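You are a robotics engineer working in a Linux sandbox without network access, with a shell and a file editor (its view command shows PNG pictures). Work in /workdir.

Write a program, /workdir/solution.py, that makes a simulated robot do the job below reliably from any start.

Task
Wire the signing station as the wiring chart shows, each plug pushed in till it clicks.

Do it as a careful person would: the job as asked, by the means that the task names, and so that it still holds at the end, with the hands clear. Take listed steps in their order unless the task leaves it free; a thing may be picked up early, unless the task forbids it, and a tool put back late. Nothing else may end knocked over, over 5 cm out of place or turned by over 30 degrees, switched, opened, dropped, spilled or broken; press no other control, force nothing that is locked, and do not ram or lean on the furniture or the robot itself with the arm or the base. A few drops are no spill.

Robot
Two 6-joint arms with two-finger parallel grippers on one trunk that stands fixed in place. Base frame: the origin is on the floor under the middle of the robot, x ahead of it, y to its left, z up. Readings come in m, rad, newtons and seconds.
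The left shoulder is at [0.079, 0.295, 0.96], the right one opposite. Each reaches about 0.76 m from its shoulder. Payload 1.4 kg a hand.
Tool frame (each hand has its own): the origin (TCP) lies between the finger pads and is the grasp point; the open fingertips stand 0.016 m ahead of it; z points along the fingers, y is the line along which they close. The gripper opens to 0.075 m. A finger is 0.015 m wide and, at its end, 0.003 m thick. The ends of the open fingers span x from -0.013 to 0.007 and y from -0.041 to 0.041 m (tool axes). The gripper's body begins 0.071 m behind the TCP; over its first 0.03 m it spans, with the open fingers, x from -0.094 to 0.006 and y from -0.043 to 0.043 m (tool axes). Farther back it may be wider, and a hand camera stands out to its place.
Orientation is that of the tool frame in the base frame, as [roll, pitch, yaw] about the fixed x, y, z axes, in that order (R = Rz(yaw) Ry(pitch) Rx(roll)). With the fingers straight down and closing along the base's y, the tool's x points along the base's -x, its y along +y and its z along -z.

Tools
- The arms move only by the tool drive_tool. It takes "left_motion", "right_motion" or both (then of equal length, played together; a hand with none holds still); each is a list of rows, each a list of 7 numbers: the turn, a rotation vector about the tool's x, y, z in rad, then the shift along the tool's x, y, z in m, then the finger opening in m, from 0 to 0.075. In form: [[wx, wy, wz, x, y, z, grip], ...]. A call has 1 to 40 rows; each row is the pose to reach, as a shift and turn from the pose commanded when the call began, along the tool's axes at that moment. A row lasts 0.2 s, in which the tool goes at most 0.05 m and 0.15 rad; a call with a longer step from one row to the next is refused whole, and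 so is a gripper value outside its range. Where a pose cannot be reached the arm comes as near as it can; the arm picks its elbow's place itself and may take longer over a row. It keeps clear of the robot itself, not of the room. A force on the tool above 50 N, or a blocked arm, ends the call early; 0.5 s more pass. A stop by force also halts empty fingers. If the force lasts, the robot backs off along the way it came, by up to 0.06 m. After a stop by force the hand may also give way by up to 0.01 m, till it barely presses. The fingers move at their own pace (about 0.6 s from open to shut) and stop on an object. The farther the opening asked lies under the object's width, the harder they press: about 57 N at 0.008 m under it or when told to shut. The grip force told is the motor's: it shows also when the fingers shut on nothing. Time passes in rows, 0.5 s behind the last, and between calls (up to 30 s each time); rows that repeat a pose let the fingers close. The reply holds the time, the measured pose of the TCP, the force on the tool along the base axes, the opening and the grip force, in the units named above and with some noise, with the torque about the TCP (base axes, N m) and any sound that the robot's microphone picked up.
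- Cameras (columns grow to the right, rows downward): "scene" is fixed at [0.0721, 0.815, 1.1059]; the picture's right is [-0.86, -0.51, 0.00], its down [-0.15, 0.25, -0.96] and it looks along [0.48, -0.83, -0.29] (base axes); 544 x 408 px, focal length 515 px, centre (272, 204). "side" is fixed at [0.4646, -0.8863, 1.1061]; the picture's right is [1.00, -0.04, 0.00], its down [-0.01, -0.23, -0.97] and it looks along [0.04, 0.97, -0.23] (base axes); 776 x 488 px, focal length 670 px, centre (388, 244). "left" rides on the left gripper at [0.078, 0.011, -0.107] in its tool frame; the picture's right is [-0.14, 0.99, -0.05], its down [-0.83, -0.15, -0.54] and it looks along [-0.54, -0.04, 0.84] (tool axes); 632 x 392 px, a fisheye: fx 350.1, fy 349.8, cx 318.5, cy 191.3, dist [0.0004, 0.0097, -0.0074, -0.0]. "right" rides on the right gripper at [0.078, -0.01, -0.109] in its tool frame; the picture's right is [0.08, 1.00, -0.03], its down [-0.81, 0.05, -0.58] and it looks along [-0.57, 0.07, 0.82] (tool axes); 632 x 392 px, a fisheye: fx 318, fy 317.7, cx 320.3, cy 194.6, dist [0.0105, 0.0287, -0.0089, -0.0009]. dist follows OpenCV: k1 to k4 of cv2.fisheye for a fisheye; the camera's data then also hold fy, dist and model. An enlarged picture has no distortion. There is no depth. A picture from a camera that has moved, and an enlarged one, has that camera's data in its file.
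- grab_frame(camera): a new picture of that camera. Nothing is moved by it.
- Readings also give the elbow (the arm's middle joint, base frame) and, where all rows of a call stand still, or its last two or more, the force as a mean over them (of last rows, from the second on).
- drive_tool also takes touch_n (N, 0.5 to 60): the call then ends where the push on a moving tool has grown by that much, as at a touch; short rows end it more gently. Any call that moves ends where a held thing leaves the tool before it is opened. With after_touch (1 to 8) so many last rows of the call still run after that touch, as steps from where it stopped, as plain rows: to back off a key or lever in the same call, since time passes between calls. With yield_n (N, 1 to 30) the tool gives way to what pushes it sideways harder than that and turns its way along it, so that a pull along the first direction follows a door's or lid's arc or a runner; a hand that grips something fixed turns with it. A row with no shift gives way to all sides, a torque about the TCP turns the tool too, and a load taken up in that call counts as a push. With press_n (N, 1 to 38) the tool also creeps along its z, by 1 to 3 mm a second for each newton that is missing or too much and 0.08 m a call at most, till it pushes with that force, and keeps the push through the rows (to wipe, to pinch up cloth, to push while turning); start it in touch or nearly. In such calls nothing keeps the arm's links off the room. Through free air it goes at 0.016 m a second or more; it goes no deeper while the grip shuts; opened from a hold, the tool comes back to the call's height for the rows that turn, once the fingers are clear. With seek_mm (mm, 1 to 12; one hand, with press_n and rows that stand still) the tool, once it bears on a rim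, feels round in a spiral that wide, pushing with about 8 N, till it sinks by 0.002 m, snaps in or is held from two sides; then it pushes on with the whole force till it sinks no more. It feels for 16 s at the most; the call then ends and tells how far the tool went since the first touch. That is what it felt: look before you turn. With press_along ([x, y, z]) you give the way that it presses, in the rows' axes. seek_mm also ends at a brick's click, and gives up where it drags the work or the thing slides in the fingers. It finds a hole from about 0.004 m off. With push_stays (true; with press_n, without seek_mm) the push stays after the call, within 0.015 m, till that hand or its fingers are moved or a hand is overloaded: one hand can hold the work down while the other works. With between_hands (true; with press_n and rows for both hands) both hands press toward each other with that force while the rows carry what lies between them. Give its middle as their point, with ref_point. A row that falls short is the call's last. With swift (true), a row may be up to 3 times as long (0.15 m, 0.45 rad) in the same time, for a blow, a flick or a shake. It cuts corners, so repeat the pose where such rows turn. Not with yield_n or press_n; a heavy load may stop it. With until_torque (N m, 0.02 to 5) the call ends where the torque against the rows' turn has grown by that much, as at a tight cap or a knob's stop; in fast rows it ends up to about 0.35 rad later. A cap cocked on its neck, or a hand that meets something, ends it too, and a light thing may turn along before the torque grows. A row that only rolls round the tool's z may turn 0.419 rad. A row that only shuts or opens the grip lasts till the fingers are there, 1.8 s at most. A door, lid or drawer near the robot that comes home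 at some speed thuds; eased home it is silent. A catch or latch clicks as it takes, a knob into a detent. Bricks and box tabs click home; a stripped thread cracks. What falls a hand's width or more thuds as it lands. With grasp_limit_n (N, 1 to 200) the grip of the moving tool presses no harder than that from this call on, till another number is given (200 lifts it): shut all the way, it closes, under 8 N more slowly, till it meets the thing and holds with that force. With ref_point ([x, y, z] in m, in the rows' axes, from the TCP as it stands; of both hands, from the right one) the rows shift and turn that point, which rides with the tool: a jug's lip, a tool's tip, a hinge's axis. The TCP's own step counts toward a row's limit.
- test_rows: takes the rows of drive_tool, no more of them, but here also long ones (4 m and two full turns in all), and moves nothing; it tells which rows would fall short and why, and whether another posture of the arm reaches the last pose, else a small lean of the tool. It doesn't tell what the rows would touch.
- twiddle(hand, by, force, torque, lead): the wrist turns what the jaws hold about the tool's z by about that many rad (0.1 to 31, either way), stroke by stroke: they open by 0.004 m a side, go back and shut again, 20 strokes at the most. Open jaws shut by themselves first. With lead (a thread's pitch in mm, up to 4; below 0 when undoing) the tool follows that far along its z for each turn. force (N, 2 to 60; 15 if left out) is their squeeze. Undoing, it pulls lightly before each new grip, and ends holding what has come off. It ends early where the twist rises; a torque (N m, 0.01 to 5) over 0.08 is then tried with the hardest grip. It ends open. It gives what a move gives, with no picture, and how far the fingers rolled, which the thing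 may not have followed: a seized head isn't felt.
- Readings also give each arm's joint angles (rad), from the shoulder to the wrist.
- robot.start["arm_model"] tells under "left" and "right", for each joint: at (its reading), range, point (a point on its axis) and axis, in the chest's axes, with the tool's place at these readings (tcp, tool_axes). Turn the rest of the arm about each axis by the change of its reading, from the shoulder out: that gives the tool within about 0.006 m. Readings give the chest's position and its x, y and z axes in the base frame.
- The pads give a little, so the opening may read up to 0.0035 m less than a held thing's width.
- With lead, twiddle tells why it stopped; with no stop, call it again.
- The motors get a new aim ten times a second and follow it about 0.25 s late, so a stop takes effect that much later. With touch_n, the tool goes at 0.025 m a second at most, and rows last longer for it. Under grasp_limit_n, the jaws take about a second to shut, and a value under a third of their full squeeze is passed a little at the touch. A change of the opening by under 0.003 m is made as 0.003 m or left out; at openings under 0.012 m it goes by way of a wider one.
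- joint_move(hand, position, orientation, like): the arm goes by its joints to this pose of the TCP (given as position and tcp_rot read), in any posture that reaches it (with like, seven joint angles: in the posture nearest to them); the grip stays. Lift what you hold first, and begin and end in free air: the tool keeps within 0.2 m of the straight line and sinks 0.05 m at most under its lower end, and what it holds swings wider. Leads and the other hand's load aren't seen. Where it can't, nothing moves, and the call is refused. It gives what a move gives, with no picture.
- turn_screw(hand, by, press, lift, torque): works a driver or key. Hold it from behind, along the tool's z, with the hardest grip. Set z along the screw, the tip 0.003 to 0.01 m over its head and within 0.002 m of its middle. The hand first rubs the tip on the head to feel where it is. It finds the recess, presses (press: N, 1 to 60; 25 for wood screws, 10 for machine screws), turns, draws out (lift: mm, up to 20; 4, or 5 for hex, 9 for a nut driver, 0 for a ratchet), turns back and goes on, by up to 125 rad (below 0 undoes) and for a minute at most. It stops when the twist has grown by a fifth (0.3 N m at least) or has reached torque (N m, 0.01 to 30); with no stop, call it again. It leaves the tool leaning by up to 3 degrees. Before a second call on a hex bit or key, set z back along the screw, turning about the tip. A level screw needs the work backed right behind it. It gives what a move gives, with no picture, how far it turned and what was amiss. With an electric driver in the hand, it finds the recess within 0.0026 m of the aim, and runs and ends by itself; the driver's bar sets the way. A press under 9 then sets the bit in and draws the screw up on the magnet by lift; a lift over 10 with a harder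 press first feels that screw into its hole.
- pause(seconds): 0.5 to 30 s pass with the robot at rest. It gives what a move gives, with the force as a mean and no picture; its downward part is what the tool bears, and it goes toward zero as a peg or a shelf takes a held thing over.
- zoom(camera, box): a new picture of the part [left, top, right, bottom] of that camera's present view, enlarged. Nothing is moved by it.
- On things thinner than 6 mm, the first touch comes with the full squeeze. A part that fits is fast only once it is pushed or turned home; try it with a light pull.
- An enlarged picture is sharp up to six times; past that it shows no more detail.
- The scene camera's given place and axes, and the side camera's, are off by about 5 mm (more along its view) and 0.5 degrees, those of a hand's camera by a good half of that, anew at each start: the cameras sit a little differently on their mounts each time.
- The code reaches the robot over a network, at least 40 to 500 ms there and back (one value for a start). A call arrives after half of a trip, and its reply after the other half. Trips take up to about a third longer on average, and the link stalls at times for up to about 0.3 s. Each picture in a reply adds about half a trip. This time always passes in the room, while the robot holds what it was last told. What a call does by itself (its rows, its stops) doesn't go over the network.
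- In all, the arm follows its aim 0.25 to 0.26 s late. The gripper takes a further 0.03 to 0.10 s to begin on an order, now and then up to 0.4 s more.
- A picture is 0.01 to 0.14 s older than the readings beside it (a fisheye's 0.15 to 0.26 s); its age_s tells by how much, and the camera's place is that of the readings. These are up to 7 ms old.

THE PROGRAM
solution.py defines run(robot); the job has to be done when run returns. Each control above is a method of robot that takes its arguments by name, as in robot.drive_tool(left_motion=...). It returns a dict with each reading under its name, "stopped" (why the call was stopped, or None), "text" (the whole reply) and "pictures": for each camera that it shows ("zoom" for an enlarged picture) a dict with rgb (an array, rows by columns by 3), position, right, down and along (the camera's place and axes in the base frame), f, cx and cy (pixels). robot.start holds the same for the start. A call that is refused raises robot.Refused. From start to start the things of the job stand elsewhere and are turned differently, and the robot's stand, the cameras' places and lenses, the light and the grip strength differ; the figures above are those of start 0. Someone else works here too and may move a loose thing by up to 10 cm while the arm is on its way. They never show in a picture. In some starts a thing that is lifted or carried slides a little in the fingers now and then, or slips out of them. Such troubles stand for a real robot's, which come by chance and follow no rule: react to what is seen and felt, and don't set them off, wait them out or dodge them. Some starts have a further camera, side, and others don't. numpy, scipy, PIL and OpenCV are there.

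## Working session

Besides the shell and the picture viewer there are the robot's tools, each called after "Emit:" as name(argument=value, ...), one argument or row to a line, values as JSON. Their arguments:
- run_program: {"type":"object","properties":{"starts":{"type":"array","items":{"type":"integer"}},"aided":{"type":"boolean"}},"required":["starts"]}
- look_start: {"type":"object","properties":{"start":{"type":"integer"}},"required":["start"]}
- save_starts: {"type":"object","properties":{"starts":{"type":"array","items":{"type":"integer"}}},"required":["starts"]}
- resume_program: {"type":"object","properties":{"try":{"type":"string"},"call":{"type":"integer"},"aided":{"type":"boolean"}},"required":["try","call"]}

Start 0 reads:
time_s: 0.0
left_position: [0.3324, 0.2144, 0.9749]
left_tcp_rot: [3.133, 0.0, 3.135]
left_wrist_force: [-0.2, 0.1, -0.9]
left_wrist_torque: [-0.02, -0.02, 0.0]
left_finger_gap: 0.0749
left_gripper_force: 0.2
left_joint angles: [0.269, 0.215, 0.0, 1.607, 1.321, 1.58, 0.262]
left_elbow: [0.133, 0.2802, 1.2182]
right_position: [0.2871, -0.4265, 0.9714]
right_tcp_rot: [-3.134, -0.009, 3.128]
right_wrist_force: [-0.5, -0.5, -0.6]
right_wrist_torque: [-0.03, 0.01, 0.0]
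right_finger_gap: 0.0749
right_gripper_force: 0.0
right_joint angles: [-0.433, 0.108, 0.0, 1.747, 1.292, 1.581, -0.419]
right_elbow: [0.1041, -0.32, 1.2217]
chest position: [0.0, -0.0001, 0.9599]
chest axes: [[1.0, 0.0, 0.0], [0.0, 1.0, 0.0], [0.0, 0.0, 1.0]]
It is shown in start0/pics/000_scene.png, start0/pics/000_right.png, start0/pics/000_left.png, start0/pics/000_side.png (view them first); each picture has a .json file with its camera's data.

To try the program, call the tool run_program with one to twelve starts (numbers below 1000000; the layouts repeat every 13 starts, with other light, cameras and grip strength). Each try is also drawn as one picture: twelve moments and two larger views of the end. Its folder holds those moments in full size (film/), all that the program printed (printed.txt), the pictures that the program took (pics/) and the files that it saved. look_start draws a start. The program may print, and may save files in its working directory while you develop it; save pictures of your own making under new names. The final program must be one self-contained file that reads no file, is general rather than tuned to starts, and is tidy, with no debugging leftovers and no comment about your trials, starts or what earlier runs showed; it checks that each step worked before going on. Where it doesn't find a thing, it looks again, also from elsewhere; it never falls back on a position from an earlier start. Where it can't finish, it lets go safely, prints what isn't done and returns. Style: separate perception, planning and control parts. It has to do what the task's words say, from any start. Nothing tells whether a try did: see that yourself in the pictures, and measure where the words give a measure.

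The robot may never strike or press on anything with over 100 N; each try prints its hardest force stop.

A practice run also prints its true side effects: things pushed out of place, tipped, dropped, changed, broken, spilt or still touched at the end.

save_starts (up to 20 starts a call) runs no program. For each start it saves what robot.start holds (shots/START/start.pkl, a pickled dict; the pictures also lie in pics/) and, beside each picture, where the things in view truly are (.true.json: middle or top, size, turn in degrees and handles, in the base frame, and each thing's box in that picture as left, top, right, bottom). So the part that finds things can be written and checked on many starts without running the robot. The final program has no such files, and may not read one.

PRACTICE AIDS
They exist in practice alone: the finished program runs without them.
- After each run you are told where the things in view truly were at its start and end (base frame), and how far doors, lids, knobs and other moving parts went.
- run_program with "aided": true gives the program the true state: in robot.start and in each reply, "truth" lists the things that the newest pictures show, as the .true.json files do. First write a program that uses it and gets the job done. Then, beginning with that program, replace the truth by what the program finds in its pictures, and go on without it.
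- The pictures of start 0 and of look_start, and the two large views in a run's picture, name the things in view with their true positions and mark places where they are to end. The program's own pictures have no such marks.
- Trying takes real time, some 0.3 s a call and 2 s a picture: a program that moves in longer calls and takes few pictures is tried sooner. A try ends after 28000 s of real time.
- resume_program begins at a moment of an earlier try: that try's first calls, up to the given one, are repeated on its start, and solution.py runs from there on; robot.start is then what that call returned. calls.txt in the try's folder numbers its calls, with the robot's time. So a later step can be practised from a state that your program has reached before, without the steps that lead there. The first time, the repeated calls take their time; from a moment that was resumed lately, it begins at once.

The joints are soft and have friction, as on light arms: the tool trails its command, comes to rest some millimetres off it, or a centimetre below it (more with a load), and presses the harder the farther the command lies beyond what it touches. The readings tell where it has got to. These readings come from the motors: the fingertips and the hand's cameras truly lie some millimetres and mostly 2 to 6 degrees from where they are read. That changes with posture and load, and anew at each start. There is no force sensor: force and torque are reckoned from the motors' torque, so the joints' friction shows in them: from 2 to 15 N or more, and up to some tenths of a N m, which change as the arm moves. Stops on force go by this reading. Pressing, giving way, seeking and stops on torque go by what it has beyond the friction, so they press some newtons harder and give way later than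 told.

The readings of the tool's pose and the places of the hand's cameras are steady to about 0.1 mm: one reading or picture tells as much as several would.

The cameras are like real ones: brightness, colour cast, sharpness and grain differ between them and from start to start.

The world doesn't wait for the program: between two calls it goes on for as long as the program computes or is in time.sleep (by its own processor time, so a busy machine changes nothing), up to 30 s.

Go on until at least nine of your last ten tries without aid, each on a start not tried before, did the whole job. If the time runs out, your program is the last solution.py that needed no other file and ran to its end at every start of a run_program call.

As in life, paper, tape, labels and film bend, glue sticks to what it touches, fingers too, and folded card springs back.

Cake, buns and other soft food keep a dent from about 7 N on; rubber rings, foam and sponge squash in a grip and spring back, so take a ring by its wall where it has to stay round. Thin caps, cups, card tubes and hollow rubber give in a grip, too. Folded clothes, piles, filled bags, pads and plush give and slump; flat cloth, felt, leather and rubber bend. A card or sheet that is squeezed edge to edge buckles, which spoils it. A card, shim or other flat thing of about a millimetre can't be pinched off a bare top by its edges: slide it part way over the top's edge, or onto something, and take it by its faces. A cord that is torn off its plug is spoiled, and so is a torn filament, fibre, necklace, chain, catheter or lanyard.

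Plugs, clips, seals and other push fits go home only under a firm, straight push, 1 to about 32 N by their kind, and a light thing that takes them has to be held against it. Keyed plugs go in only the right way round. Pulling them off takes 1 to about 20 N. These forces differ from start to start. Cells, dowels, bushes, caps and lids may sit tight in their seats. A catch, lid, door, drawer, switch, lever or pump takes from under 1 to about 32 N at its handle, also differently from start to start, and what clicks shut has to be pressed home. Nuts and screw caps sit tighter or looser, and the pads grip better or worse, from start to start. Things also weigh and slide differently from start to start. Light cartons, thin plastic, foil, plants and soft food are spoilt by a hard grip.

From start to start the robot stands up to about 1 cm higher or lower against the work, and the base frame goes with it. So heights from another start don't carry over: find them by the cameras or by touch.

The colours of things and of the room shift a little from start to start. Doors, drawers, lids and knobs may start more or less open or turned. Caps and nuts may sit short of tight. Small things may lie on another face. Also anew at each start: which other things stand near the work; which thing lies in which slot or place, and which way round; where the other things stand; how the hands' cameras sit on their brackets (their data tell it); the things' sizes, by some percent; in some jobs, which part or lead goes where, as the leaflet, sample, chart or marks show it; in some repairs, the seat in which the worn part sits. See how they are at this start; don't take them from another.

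```bash
cd /workdir; ls -laR . | head -50; cat start0/pics/*.json; nproc; free -g; python3 -c "import cv2, scipy, numpy; print(cv2.__version__, scipy.__version__, numpy.__version__)"; python3 --version
```

```text
.:
total 16
drwxr-xr-x  4 agent agent 4096 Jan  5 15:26 .
drwxr-xr-x 22 root  root  4096 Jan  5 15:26 ..
drwxr-xr-x  2 agent agent 4096 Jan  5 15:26 pics
drwxr-xr-x  3 agent agent 4096 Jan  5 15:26 start0

./pics:
total 8
drwxr-xr-x 2 agent agent 4096 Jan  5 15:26 .
drwxr-xr-x 4 agent agent 4096 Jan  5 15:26 ..

./start0:
total 12
drwxr-xr-x 3 agent agent 4096 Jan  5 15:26 .
drwxr-xr-x 4 agent agent 4096 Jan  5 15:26 ..
drwxr-xr-x 2 agent agent 4096 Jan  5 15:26 pics

./start0/pics:
total 1512
drwxr-xr-x 2 agent agent   4096 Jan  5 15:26 .
drwxr-xr-x 3 agent agent   4096 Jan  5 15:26 ..
-rw-r--r-- 1 agent agent    271 Jan  1  1970 000_left.json
-rw-r--r-- 1 agent agent 315062 Jan  1  1970 000_left.png
-rw-r--r-- 1 agent agent    275 Jan  1  1970 000_right.json
-rw-r--r-- 1 agent agent 350152 Jan  1  1970 000_right.png
-rw-r--r-- 1 agent agent    197 Jan  1  1970 000_scene.json
-rw-r--r-- 1 agent agent 386574 Jan  1  1970 000_scene.png
-rw-r--r-- 1 agent agent    198 Jan  1  1970 000_side.json
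-rw-r--r-- 1 agent agent 464070 Jan  1  1970 000_side.png
{"position": [0.2549, 0.2266, 1.0825], "right": [0.1502, 0.9871, 0.0548], "down": [0.8268, -0.1559, 0.5404], "along": [0.542, -0.0358, -0.8396], "f": 350.1, "cx": 318.5, "cy": 191.3, "fy": 349.8, "dist": [0.0004, 0.0097, -0.0074, -0.0], "model": "fisheye", "age_s": 0.19}{"position": [0.2102, -0.435, 1.0814], "right": [-0.0675, 0.9975, 0.0222], "down": [0.8188, 0.0427, 0.5725], "along": [0.5701, 0.0568, -0.8195], "f": 318.0, "cx": 320.3, "cy": 194.6, "fy": 317.7, "dist": [0.0105, 0.0287, -0.0089, -0.0009], "model": "fisheye", "age_s": 0.187}{"position": [0.0721, 0.815, 1.1059], "right": [-0.863, -0.5052, 0.0], "down": [-0.1468, 0.2507, -0.9569], "along": [0.4834, -0.8258, -0.2905], "f": 515.3, "cx": 272.0, "cy": 204.0, "age_s": 0.103}{"position": [0.4646, -0.8863, 1.1061], "right": [0.999, -0.0448, 0.0], "down": [-0.0105, -0.2342, -0.9721], "along": [0.0435, 0.9711, -0.2345], "f": 670.4, "cx": 388.0, "cy": 244.0, "age_s": 0.086}2
               total        used        free      shared  buff/cache   available
Mem:               3           0           3           0           0           3
Swap:              0           0           0
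4.12.0 1.16.1 2.3.5
Python 3.13.15
```

View /workdir/start0/pics/000_scene.png

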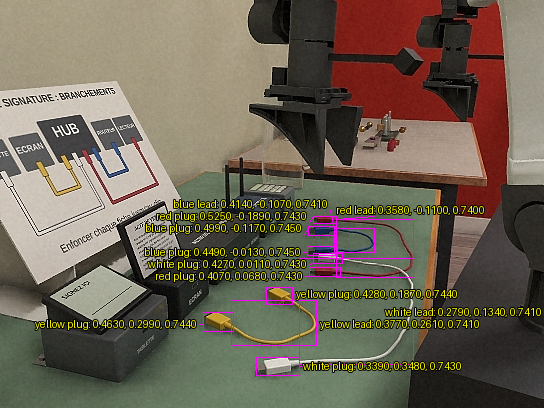

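View /workdir/start0/pics/000_right.png

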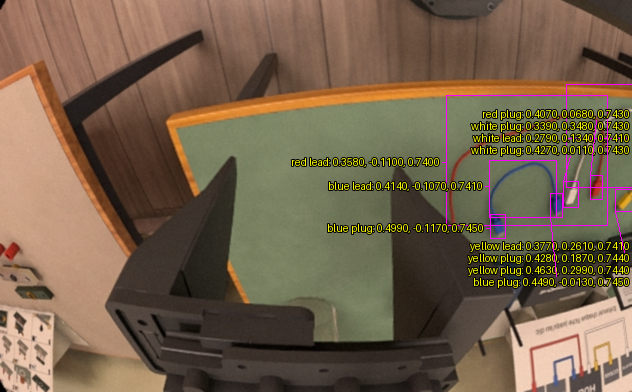

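View /workdir/start0/pics/000_left.png

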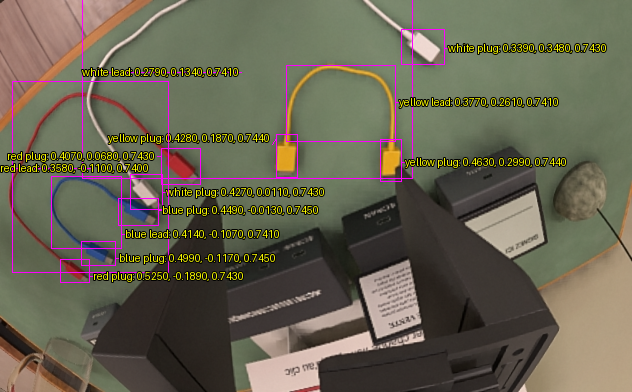

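View /workdir/start0/pics/000_side.png

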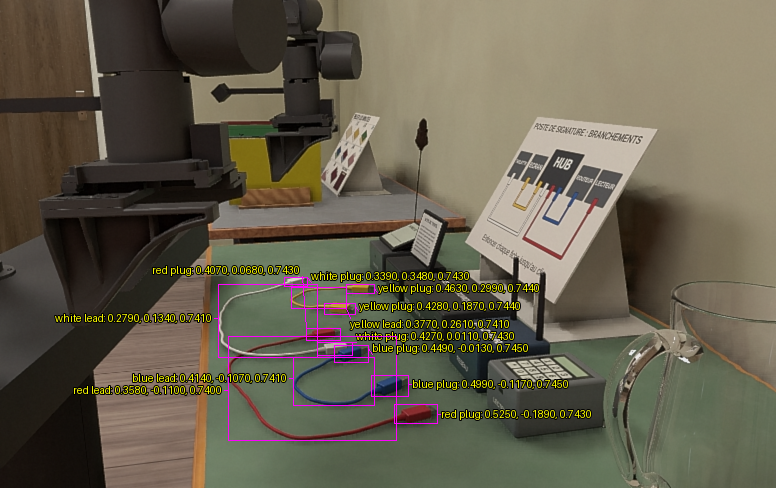

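Emit:
save_starts(
  starts=[0,1,2,3,4,5,6,7,8,9,10,11,12,13,14,15,16,17,18,19],
)

```text
shots/0: start.pkl, pics/000_scene.true.json, pics/000_right.true.json, pics/000_left.true.json, pics/000_side.true.json
shots/1: start.pkl, pics/000_scene.true.json, pics/000_right.true.json, pics/000_left.true.json, pics/000_side.true.json
shots/2: start.pkl, pics/000_scene.true.json, pics/000_right.true.json, pics/000_left.true.json, pics/000_side.true.json
shots/3: start.pkl, pics/000_scene.true.json, pics/000_right.true.json, pics/000_left.true.json, pics/000_side.true.json
shots/4: start.pkl, pics/000_scene.true.json, pics/000_right.true.json, pics/000_left.true.json, pics/000_side.true.json
shots/5: start.pkl, pics/000_scene.true.json, pics/000_right.true.json, pics/000_left.true.json, pics/000_side.true.json
shots/6: start.pkl, pics/000_scene.true.json, pics/000_right.true.json, pics/000_left.true.json, pics/000_side.true.json
shots/7: start.pkl, pics/000_scene.true.json, pics/000_right.true.json, pics/000_left.true.json, pics/000_side.true.json
shots/8: start.pkl, pics/000_scene.true.json, pics/000_right.true.json, pics/000_left.true.json, pics/000_side.true.json
shots/9: start.pkl, pics/000_scene.true.json, pics/000_right.true.json, pics/000_left.true.json, pics/000_side.true.json
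shots/10: start.pkl, pics/000_scene.true.json, pics/000_right.true.json, pics/000_left.true.json, pics/000_side.true.json
shots/11: start.pkl, pics/000_scene.true.json, pics/000_right.true.json, pics/000_left.true.json, pics/000_side.true.json
shots/12: start.pkl, pics/000_scene.true.json, pics/000_right.true.json, pics/000_left.true.json, pics/000_side.true.json
shots/13: start.pkl, pics/000_scene.true.json, pics/000_right.true.json, pics/000_left.true.json, pics/000_side.true.json
shots/14: start.pkl, pics/000_scene.true.json, pics/000_right.true.json, pics/000_left.true.json, pics/000_side.true.json
shots/15: start.pkl, pics/000_scene.true.json, pics/000_right.true.json, pics/000_left.true.json, pics/000_side.true.json
shots/16: start.pkl, pics/000_scene.true.json, pics/000_right.true.json, pics/000_left.true.json, pics/000_side.true.json
shots/17: start.pkl, pics/000_scene.true.json, pics/000_right.true.json, pics/000_left.true.json, pics/000_side.true.json
shots/18: start.pkl, pics/000_scene.true.json, pics/000_right.true.json, pics/000_left.true.json, pics/000_side.true.json
shots/19: start.pkl, pics/000_scene.true.json, pics/000_right.true.json, pics/000_left.true.json, pics/000_side.true.json
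```

```bash
cd /workdir; ls -la shots/0 shots/0/pics; cat shots/0/pics/000_scene.true.json; echo; python3 -c "
import pickle,pprint
d=pickle.load(open('shots/0/start.pkl','rb'))
for k,v in d.items():
    if k=='pictures':
        for c,p in v.items(): print(c,{a:(b if a!='rgb' else b.shape) for a,b in p.items()})
    else: print(k, ':', pprint.pformat(v,width=200))
"
```

```text
shots/0:
total 3232
drwxr-xr-x  3 agent agent    4096 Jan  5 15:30 .
drwxr-xr-x 22 agent agent    4096 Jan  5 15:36 ..
drwxr-xr-x  2 agent agent    4096 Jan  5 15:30 pics
-rw-r--r--  1 agent agent 3293656 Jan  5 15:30 start.pkl

shots/0/pics:
total 1528
drwxr-xr-x 2 agent agent   4096 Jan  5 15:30 .
drwxr-xr-x 3 agent agent   4096 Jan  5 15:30 ..
-rw-r--r-- 1 agent agent    271 Jan  1  1970 000_left.json
-rw-r--r-- 1 agent agent 305985 Jan  1  1970 000_left.png
-rw-r--r-- 1 agent agent   2223 Jan  1  1970 000_left.true.json
-rw-r--r-- 1 agent agent    275 Jan  1  1970 000_right.json
-rw-r--r-- 1 agent agent 350267 Jan  1  1970 000_right.png
-rw-r--r-- 1 agent agent   2202 Jan  1  1970 000_right.true.json
-rw-r--r-- 1 agent agent    197 Jan  1  1970 000_scene.json
-rw-r--r-- 1 agent agent 389934 Jan  1  1970 000_scene.png
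-rw-r--r-- 1 agent agent   2233 Jan  1  1970 000_scene.true.json
-rw-r--r-- 1 agent agent    198 Jan  1  1970 000_side.json
-rw-r--r-- 1 agent agent 468211 Jan  1  1970 000_side.png
-rw-r--r-- 1 agent agent   2233 Jan  1  1970 000_side.true.json
{"time_s": 0.0, "things": [{"name": "white lead", "centre": [0.279, 0.134, 0.741], "corners": [[0.299, -0.003, 0.744], [0.404, 0.004, 0.743], [0.322, 0.331, 0.743], [0.241, 0.263, 0.74]], "top_z": 0.744, "box": [299, 258, 413, 364]}, {"name": "white plug", "centre": [0.427, 0.011, 0.743], "size": [0.017, 0.011, 0.051], "yaw": -75.0, "tilt": 90, "foot_top_z": [0.738, 0.749], "box": [313, 253, 342, 263]}, {"name": "white plug", "centre": [0.339, 0.348, 0.743], "size": [0.017, 0.011, 0.051], "yaw": -45.0, "tilt": 90, "foot_top_z": [0.738, 0.749], "box": [256, 357, 299, 375]}, {"name": "yellow lead", "centre": [0.377, 0.261, 0.741], "corners": [[0.405, 0.194, 0.744], [0.439, 0.303, 0.744], [0.374, 0.303, 0.74], [0.347, 0.232, 0.74]], "top_z": 0.744, "box": [231, 300, 316, 345]}, {"name": "yellow plug", "centre": [0.428, 0.187, 0.744], "size": [0.02, 0.012, 0.051], "yaw": -108.0, "tilt": 90, "foot_top_z": [0.738, 0.75], "box": [266, 287, 292, 304]}, {"name": "yellow plug", "centre": [0.463, 0.299, 0.744], "size": [0.02, 0.012, 0.051], "yaw": -100.0, "tilt": 90, "foot_top_z": [0.738, 0.75], "box": [203, 312, 233, 331]}, {"name": "red lead", "centre": [0.358, -0.11, 0.74], "corners": [[0.39, -0.229, 0.74], [0.503, -0.199, 0.743], [0.385, 0.058, 0.743], [0.29, -0.014, 0.74]], "top_z": 0.743, "box": [336, 219, 413, 277]}, {"name": "red plug", "centre": [0.407, 0.068, 0.743], "size": [0.017, 0.011, 0.051], "yaw": -65.0, "tilt": 90, "foot_top_z": [0.738, 0.749], "box": [309, 267, 340, 276]}, {"name": "red plug", "centre": [0.525, -0.189, 0.743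], "size": [0.017, 0.011, 0.051], "yaw": -65.0, "tilt": 90, "foot_top_z": [0.738, 0.749], "box": [313, 216, 336, 223]}, {"name": "blue lead", "centre": [0.414, -0.107, 0.741], "corners": [[0.424, -0.152, 0.74], [0.479, -0.134, 0.745], [0.429, -0.029, 0.745], [0.382, -0.081, 0.74]], "top_z": 0.745, "box": [334, 228, 374, 252]}, {"name": "blue plug", "centre": [0.449, -0.013, 0.745], "size": [0.015, 0.014, 0.055], "yaw": -51.0, "tilt": 90, "foot_top_z": [0.738, 0.752], "box": [307, 246, 337, 255]}, {"name": "blue plug", "centre": [0.499, -0.117, 0.745], "size": [0.015, 0.014, 0.055], "yaw": -50.0, "tilt": 90, "foot_top_z": [0.738, 0.752], "box": [308, 226, 334, 235]}]}
stopped : None
text : ('time_s: 0.0\n'
 'left_position: [0.3324, 0.2144, 0.9749]\n'
 'left_tcp_rot: [3.133, 0.0, 3.135]\n'
 'left_wrist_force: [-0.2, 0.1, -0.9]\n'
 'left_wrist_torque: [-0.02, -0.02, 0.0]\n'
 'left_finger_gap: 0.0749\n'
 'left_gripper_force: 0.2\n'
 'left_joint angles: [0.269, 0.215, 0.0, 1.607, 1.321, 1.58, 0.262]\n'
 'left_elbow: [0.133, 0.2802, 1.2182]\n'
 'right_position: [0.2871, -0.4265, 0.9714]\n'
 'right_tcp_rot: [-3.134, -0.009, 3.128]\n'
 'right_wrist_force: [-0.5, -0.5, -0.6]\n'
 'right_wrist_torque: [-0.03, 0.01, 0.0]\n'
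 'right_finger_gap: 0.0749\n'
 'right_gripper_force: 0.0\n'
 'right_joint angles: [-0.433, 0.108, 0.0, 1.747, 1.292, 1.581, -0.419]\n'
 'right_elbow: [0.1041, -0.32, 1.2217]\n'
 'chest position: [0.0, -0.0001, 0.9599]\n'
 'chest axes: [[1.0, 0.0, 0.0], [0.0, 1.0, 0.0], [0.0, 0.0, 1.0]]')
time_s : 0.0
left_position : [0.3324, 0.2144, 0.9749]
left_tcp_rot : [3.133, 0.0, 3.135]
left_wrist_force : [-0.2, 0.1, -0.9]
left_wrist_torque : [-0.02, -0.02, 0.0]
left_finger_gap : 0.0749
left_gripper_force : 0.2
left_joint angles : [0.269, 0.215, 0.0, 1.607, 1.321, 1.58, 0.262]
left_elbow : [0.133, 0.2802, 1.2182]
right_position : [0.2871, -0.4265, 0.9714]
right_tcp_rot : [-3.134, -0.009, 3.128]
right_wrist_force : [-0.5, -0.5, -0.6]
right_wrist_torque : [-0.03, 0.01, 0.0]
right_finger_gap : 0.0749
right_gripper_force : 0.0
right_joint angles : [-0.433, 0.108, 0.0, 1.747, 1.292, 1.581, -0.419]
right_elbow : [0.1041, -0.32, 1.2217]
chest position : [0.0, -0.0001, 0.9599]
chest axes : [[1.0, 0.0, 0.0], [0.0, 1.0, 0.0], [0.0, 0.0, 1.0]]
scene {'position': array([0.0721, 0.815 , 1.1059]), 'right': array([-0.863 , -0.5052,  0.    ]), 'down': array([-0.1468,  0.2507, -0.9569]), 'along': array([ 0.4834, -0.8258, -0.2905]), 'f': 515.3, 'cx': 272.0, 'cy': 204.0, 'age_s': 0.103, 'rgb': (408, 544, 3)}
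right {'position': array([ 0.2102, -0.435 ,  1.0814]), 'right': array([-0.0675,  0.9975,  0.0222]), 'down': array([0.8188, 0.0427, 0.5725]), 'along': array([ 0.5701,  0.0568, -0.8195]), 'f': 318.0, 'cx': 320.3, 'cy': 194.6, 'fy': 317.7, 'dist': array([ 0.0105,  0.0287, -0.0089, -0.0009]), 'model': 'fisheye', 'age_s': 0.187, 'rgb': (392, 632, 3)}
left {'position': array([0.2549, 0.2266, 1.0825]), 'right': array([0.1502, 0.9871, 0.0548]), 'down': array([ 0.8268, -0.1559,  0.5404]), 'along': array([ 0.542 , -0.0358, -0.8396]), 'f': 350.1, 'cx': 318.5, 'cy': 191.3, 'fy': 349.8, 'dist': array([ 0.0004,  0.0097, -0.0074, -0.    ]), 'model': 'fisheye', 'age_s': 0.19, 'rgb': (392, 632, 3)}
side {'position': array([ 0.4646, -0.8863,  1.1061]), 'right': array([ 0.999 , -0.0448,  0.    ]), 'down': array([-0.0105, -0.2342, -0.9721]), 'along': array([ 0.0435,  0.9711, -0.2345]), 'f': 670.4, 'cx': 388.0, 'cy': 244.0, 'age_s': 0.086, 'rgb': (488, 776, 3)}
arm_model : {'left': {'at': [0.26896, 0.21415, 0.0, 1.60815, 1.32191, 1.5797, 0.26197],
          'axis': [[0.0, 0.0, -1.0], [0.2658, 0.964, 0.0], [0.0, 0.0, 0.0], [0.2658, 0.964, 0.0], [0.2658, 0.964, 0.0], [0.964, -0.2658, -0.0028], [0.0003, -0.0093, 1.0]],
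          'point': [[0.06, 0.3, -0.0409], [0.0793, 0.2947, 0.0], [0.0793, 0.2947, 0.0], [0.1334, 0.2797, 0.258], [0.3765, 0.2127, 0.2551], [0.4144, 0.2023, 0.181], [0.3763, 0.2131, 0.1458]],
          'range': [[-2.58309, 3.01942], [-1.53589, 2.05949], [0.0, 0.0], [0.03491, 3.05433], [-1.53589, 1.53589], [0.03491, 3.10669], [-2.05949, 2.05949]],
          'slides': [False, False, False, False, False, False, False],
          'tcp': [0.3323, 0.2146, 0.0148],
          'tool_axes': [[-1.0, 0.007, 0.0004], [0.007, 0.9999, 0.0093], [-0.0003, 0.0093, -1.0]]},
 'right': {'at': [-0.43284, 0.10786, 0.0, 1.74725, 1.29172, 1.58127, -0.4194],
           'axis': [[0.0, 0.0, 1.0], [0.4194, 0.9078, 0.0], [0.0, 0.0, 0.0], [0.4194, 0.9078, 0.0], [0.4194, 0.9078, 0.0], [-0.9078, 0.4194, 0.0052], [-0.0091, -0.0073, -0.9999]],
           'point': [[0.06, -0.3, -0.0409], [0.0782, -0.3084, 0.0], [0.0782, -0.3084, 0.0], [0.104, -0.3203, 0.2625], [0.3327, -0.426, 0.2513], [0.3682, -0.4424, 0.1771], [0.3321, -0.4261, 0.142]],
           'range': [[-2.58309, 3.01942], [-1.53589, 2.05949], [0.0, 0.0], [0.03491, 3.05433], [-1.53589, 1.53589], [0.03491, 3.10669], [-2.05949, 2.05949]],
           'slides': [False, False, False, False, False, False, False],
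           'tcp': [0.2869, -0.4265, 0.0114],
           'tool_axes': [[-0.9999, 0.0133, 0.009], [0.0133, 0.9999, -0.0074], [-0.0091, -0.0073, -0.9999]]}}
```

```bash
cd /workdir; mkdir -p dev v; cat > dev/mont.py <<'E'
import cv2,numpy as np,sys
def mont(ims,cols,out,scale=1.0,labels=None):
    ims=[cv2.imread(i) if isinstance(i,str) else i for i in ims]
    ims=[cv2.resize(i,None,fx=scale,fy=scale,interpolation=cv2.INTER_AREA if scale<1 else cv2.INTER_CUBIC) for i in ims]
    h=max(i.shape[0] for i in ims);w=max(i.shape[1] for i in ims)
    rows=(len(ims)+cols-1)//cols
    M=np.zeros((rows*h,cols*w,3),np.uint8)
    for k,i in enumerate(ims):
        i=i.copy()
        if labels: cv2.putText(i,str(labels[k]),(4,16),0,0.55,(0,255,255),2)
        M[k//cols*h:k//cols*h+i.shape[0],k%cols*w:k%cols*w+i.shape[1]]=i
    cv2.imwrite(out,M)
if __name__=='__main__':
    import os
    mont(sys.argv[4:],int(sys.argv[2]),sys.argv[1],float(sys.argv[3]),[os.path.basename(a)[:-4] for a in sys.argv[4:]])
E
python3 -c "
import sys; sys.path.insert(0,'dev')
from mont import *
mont([f'shots/{i}/pics/000_scene.png' for i in range(1,13)],3,'v/a.png',1.0,list(range(1,13)))
mont([f'shots/{i}/pics/000_left.png' for i in range(1,13)],3,'v/b.png',1.0,list(range(1,13)))
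"
```

```text
(no output)
```

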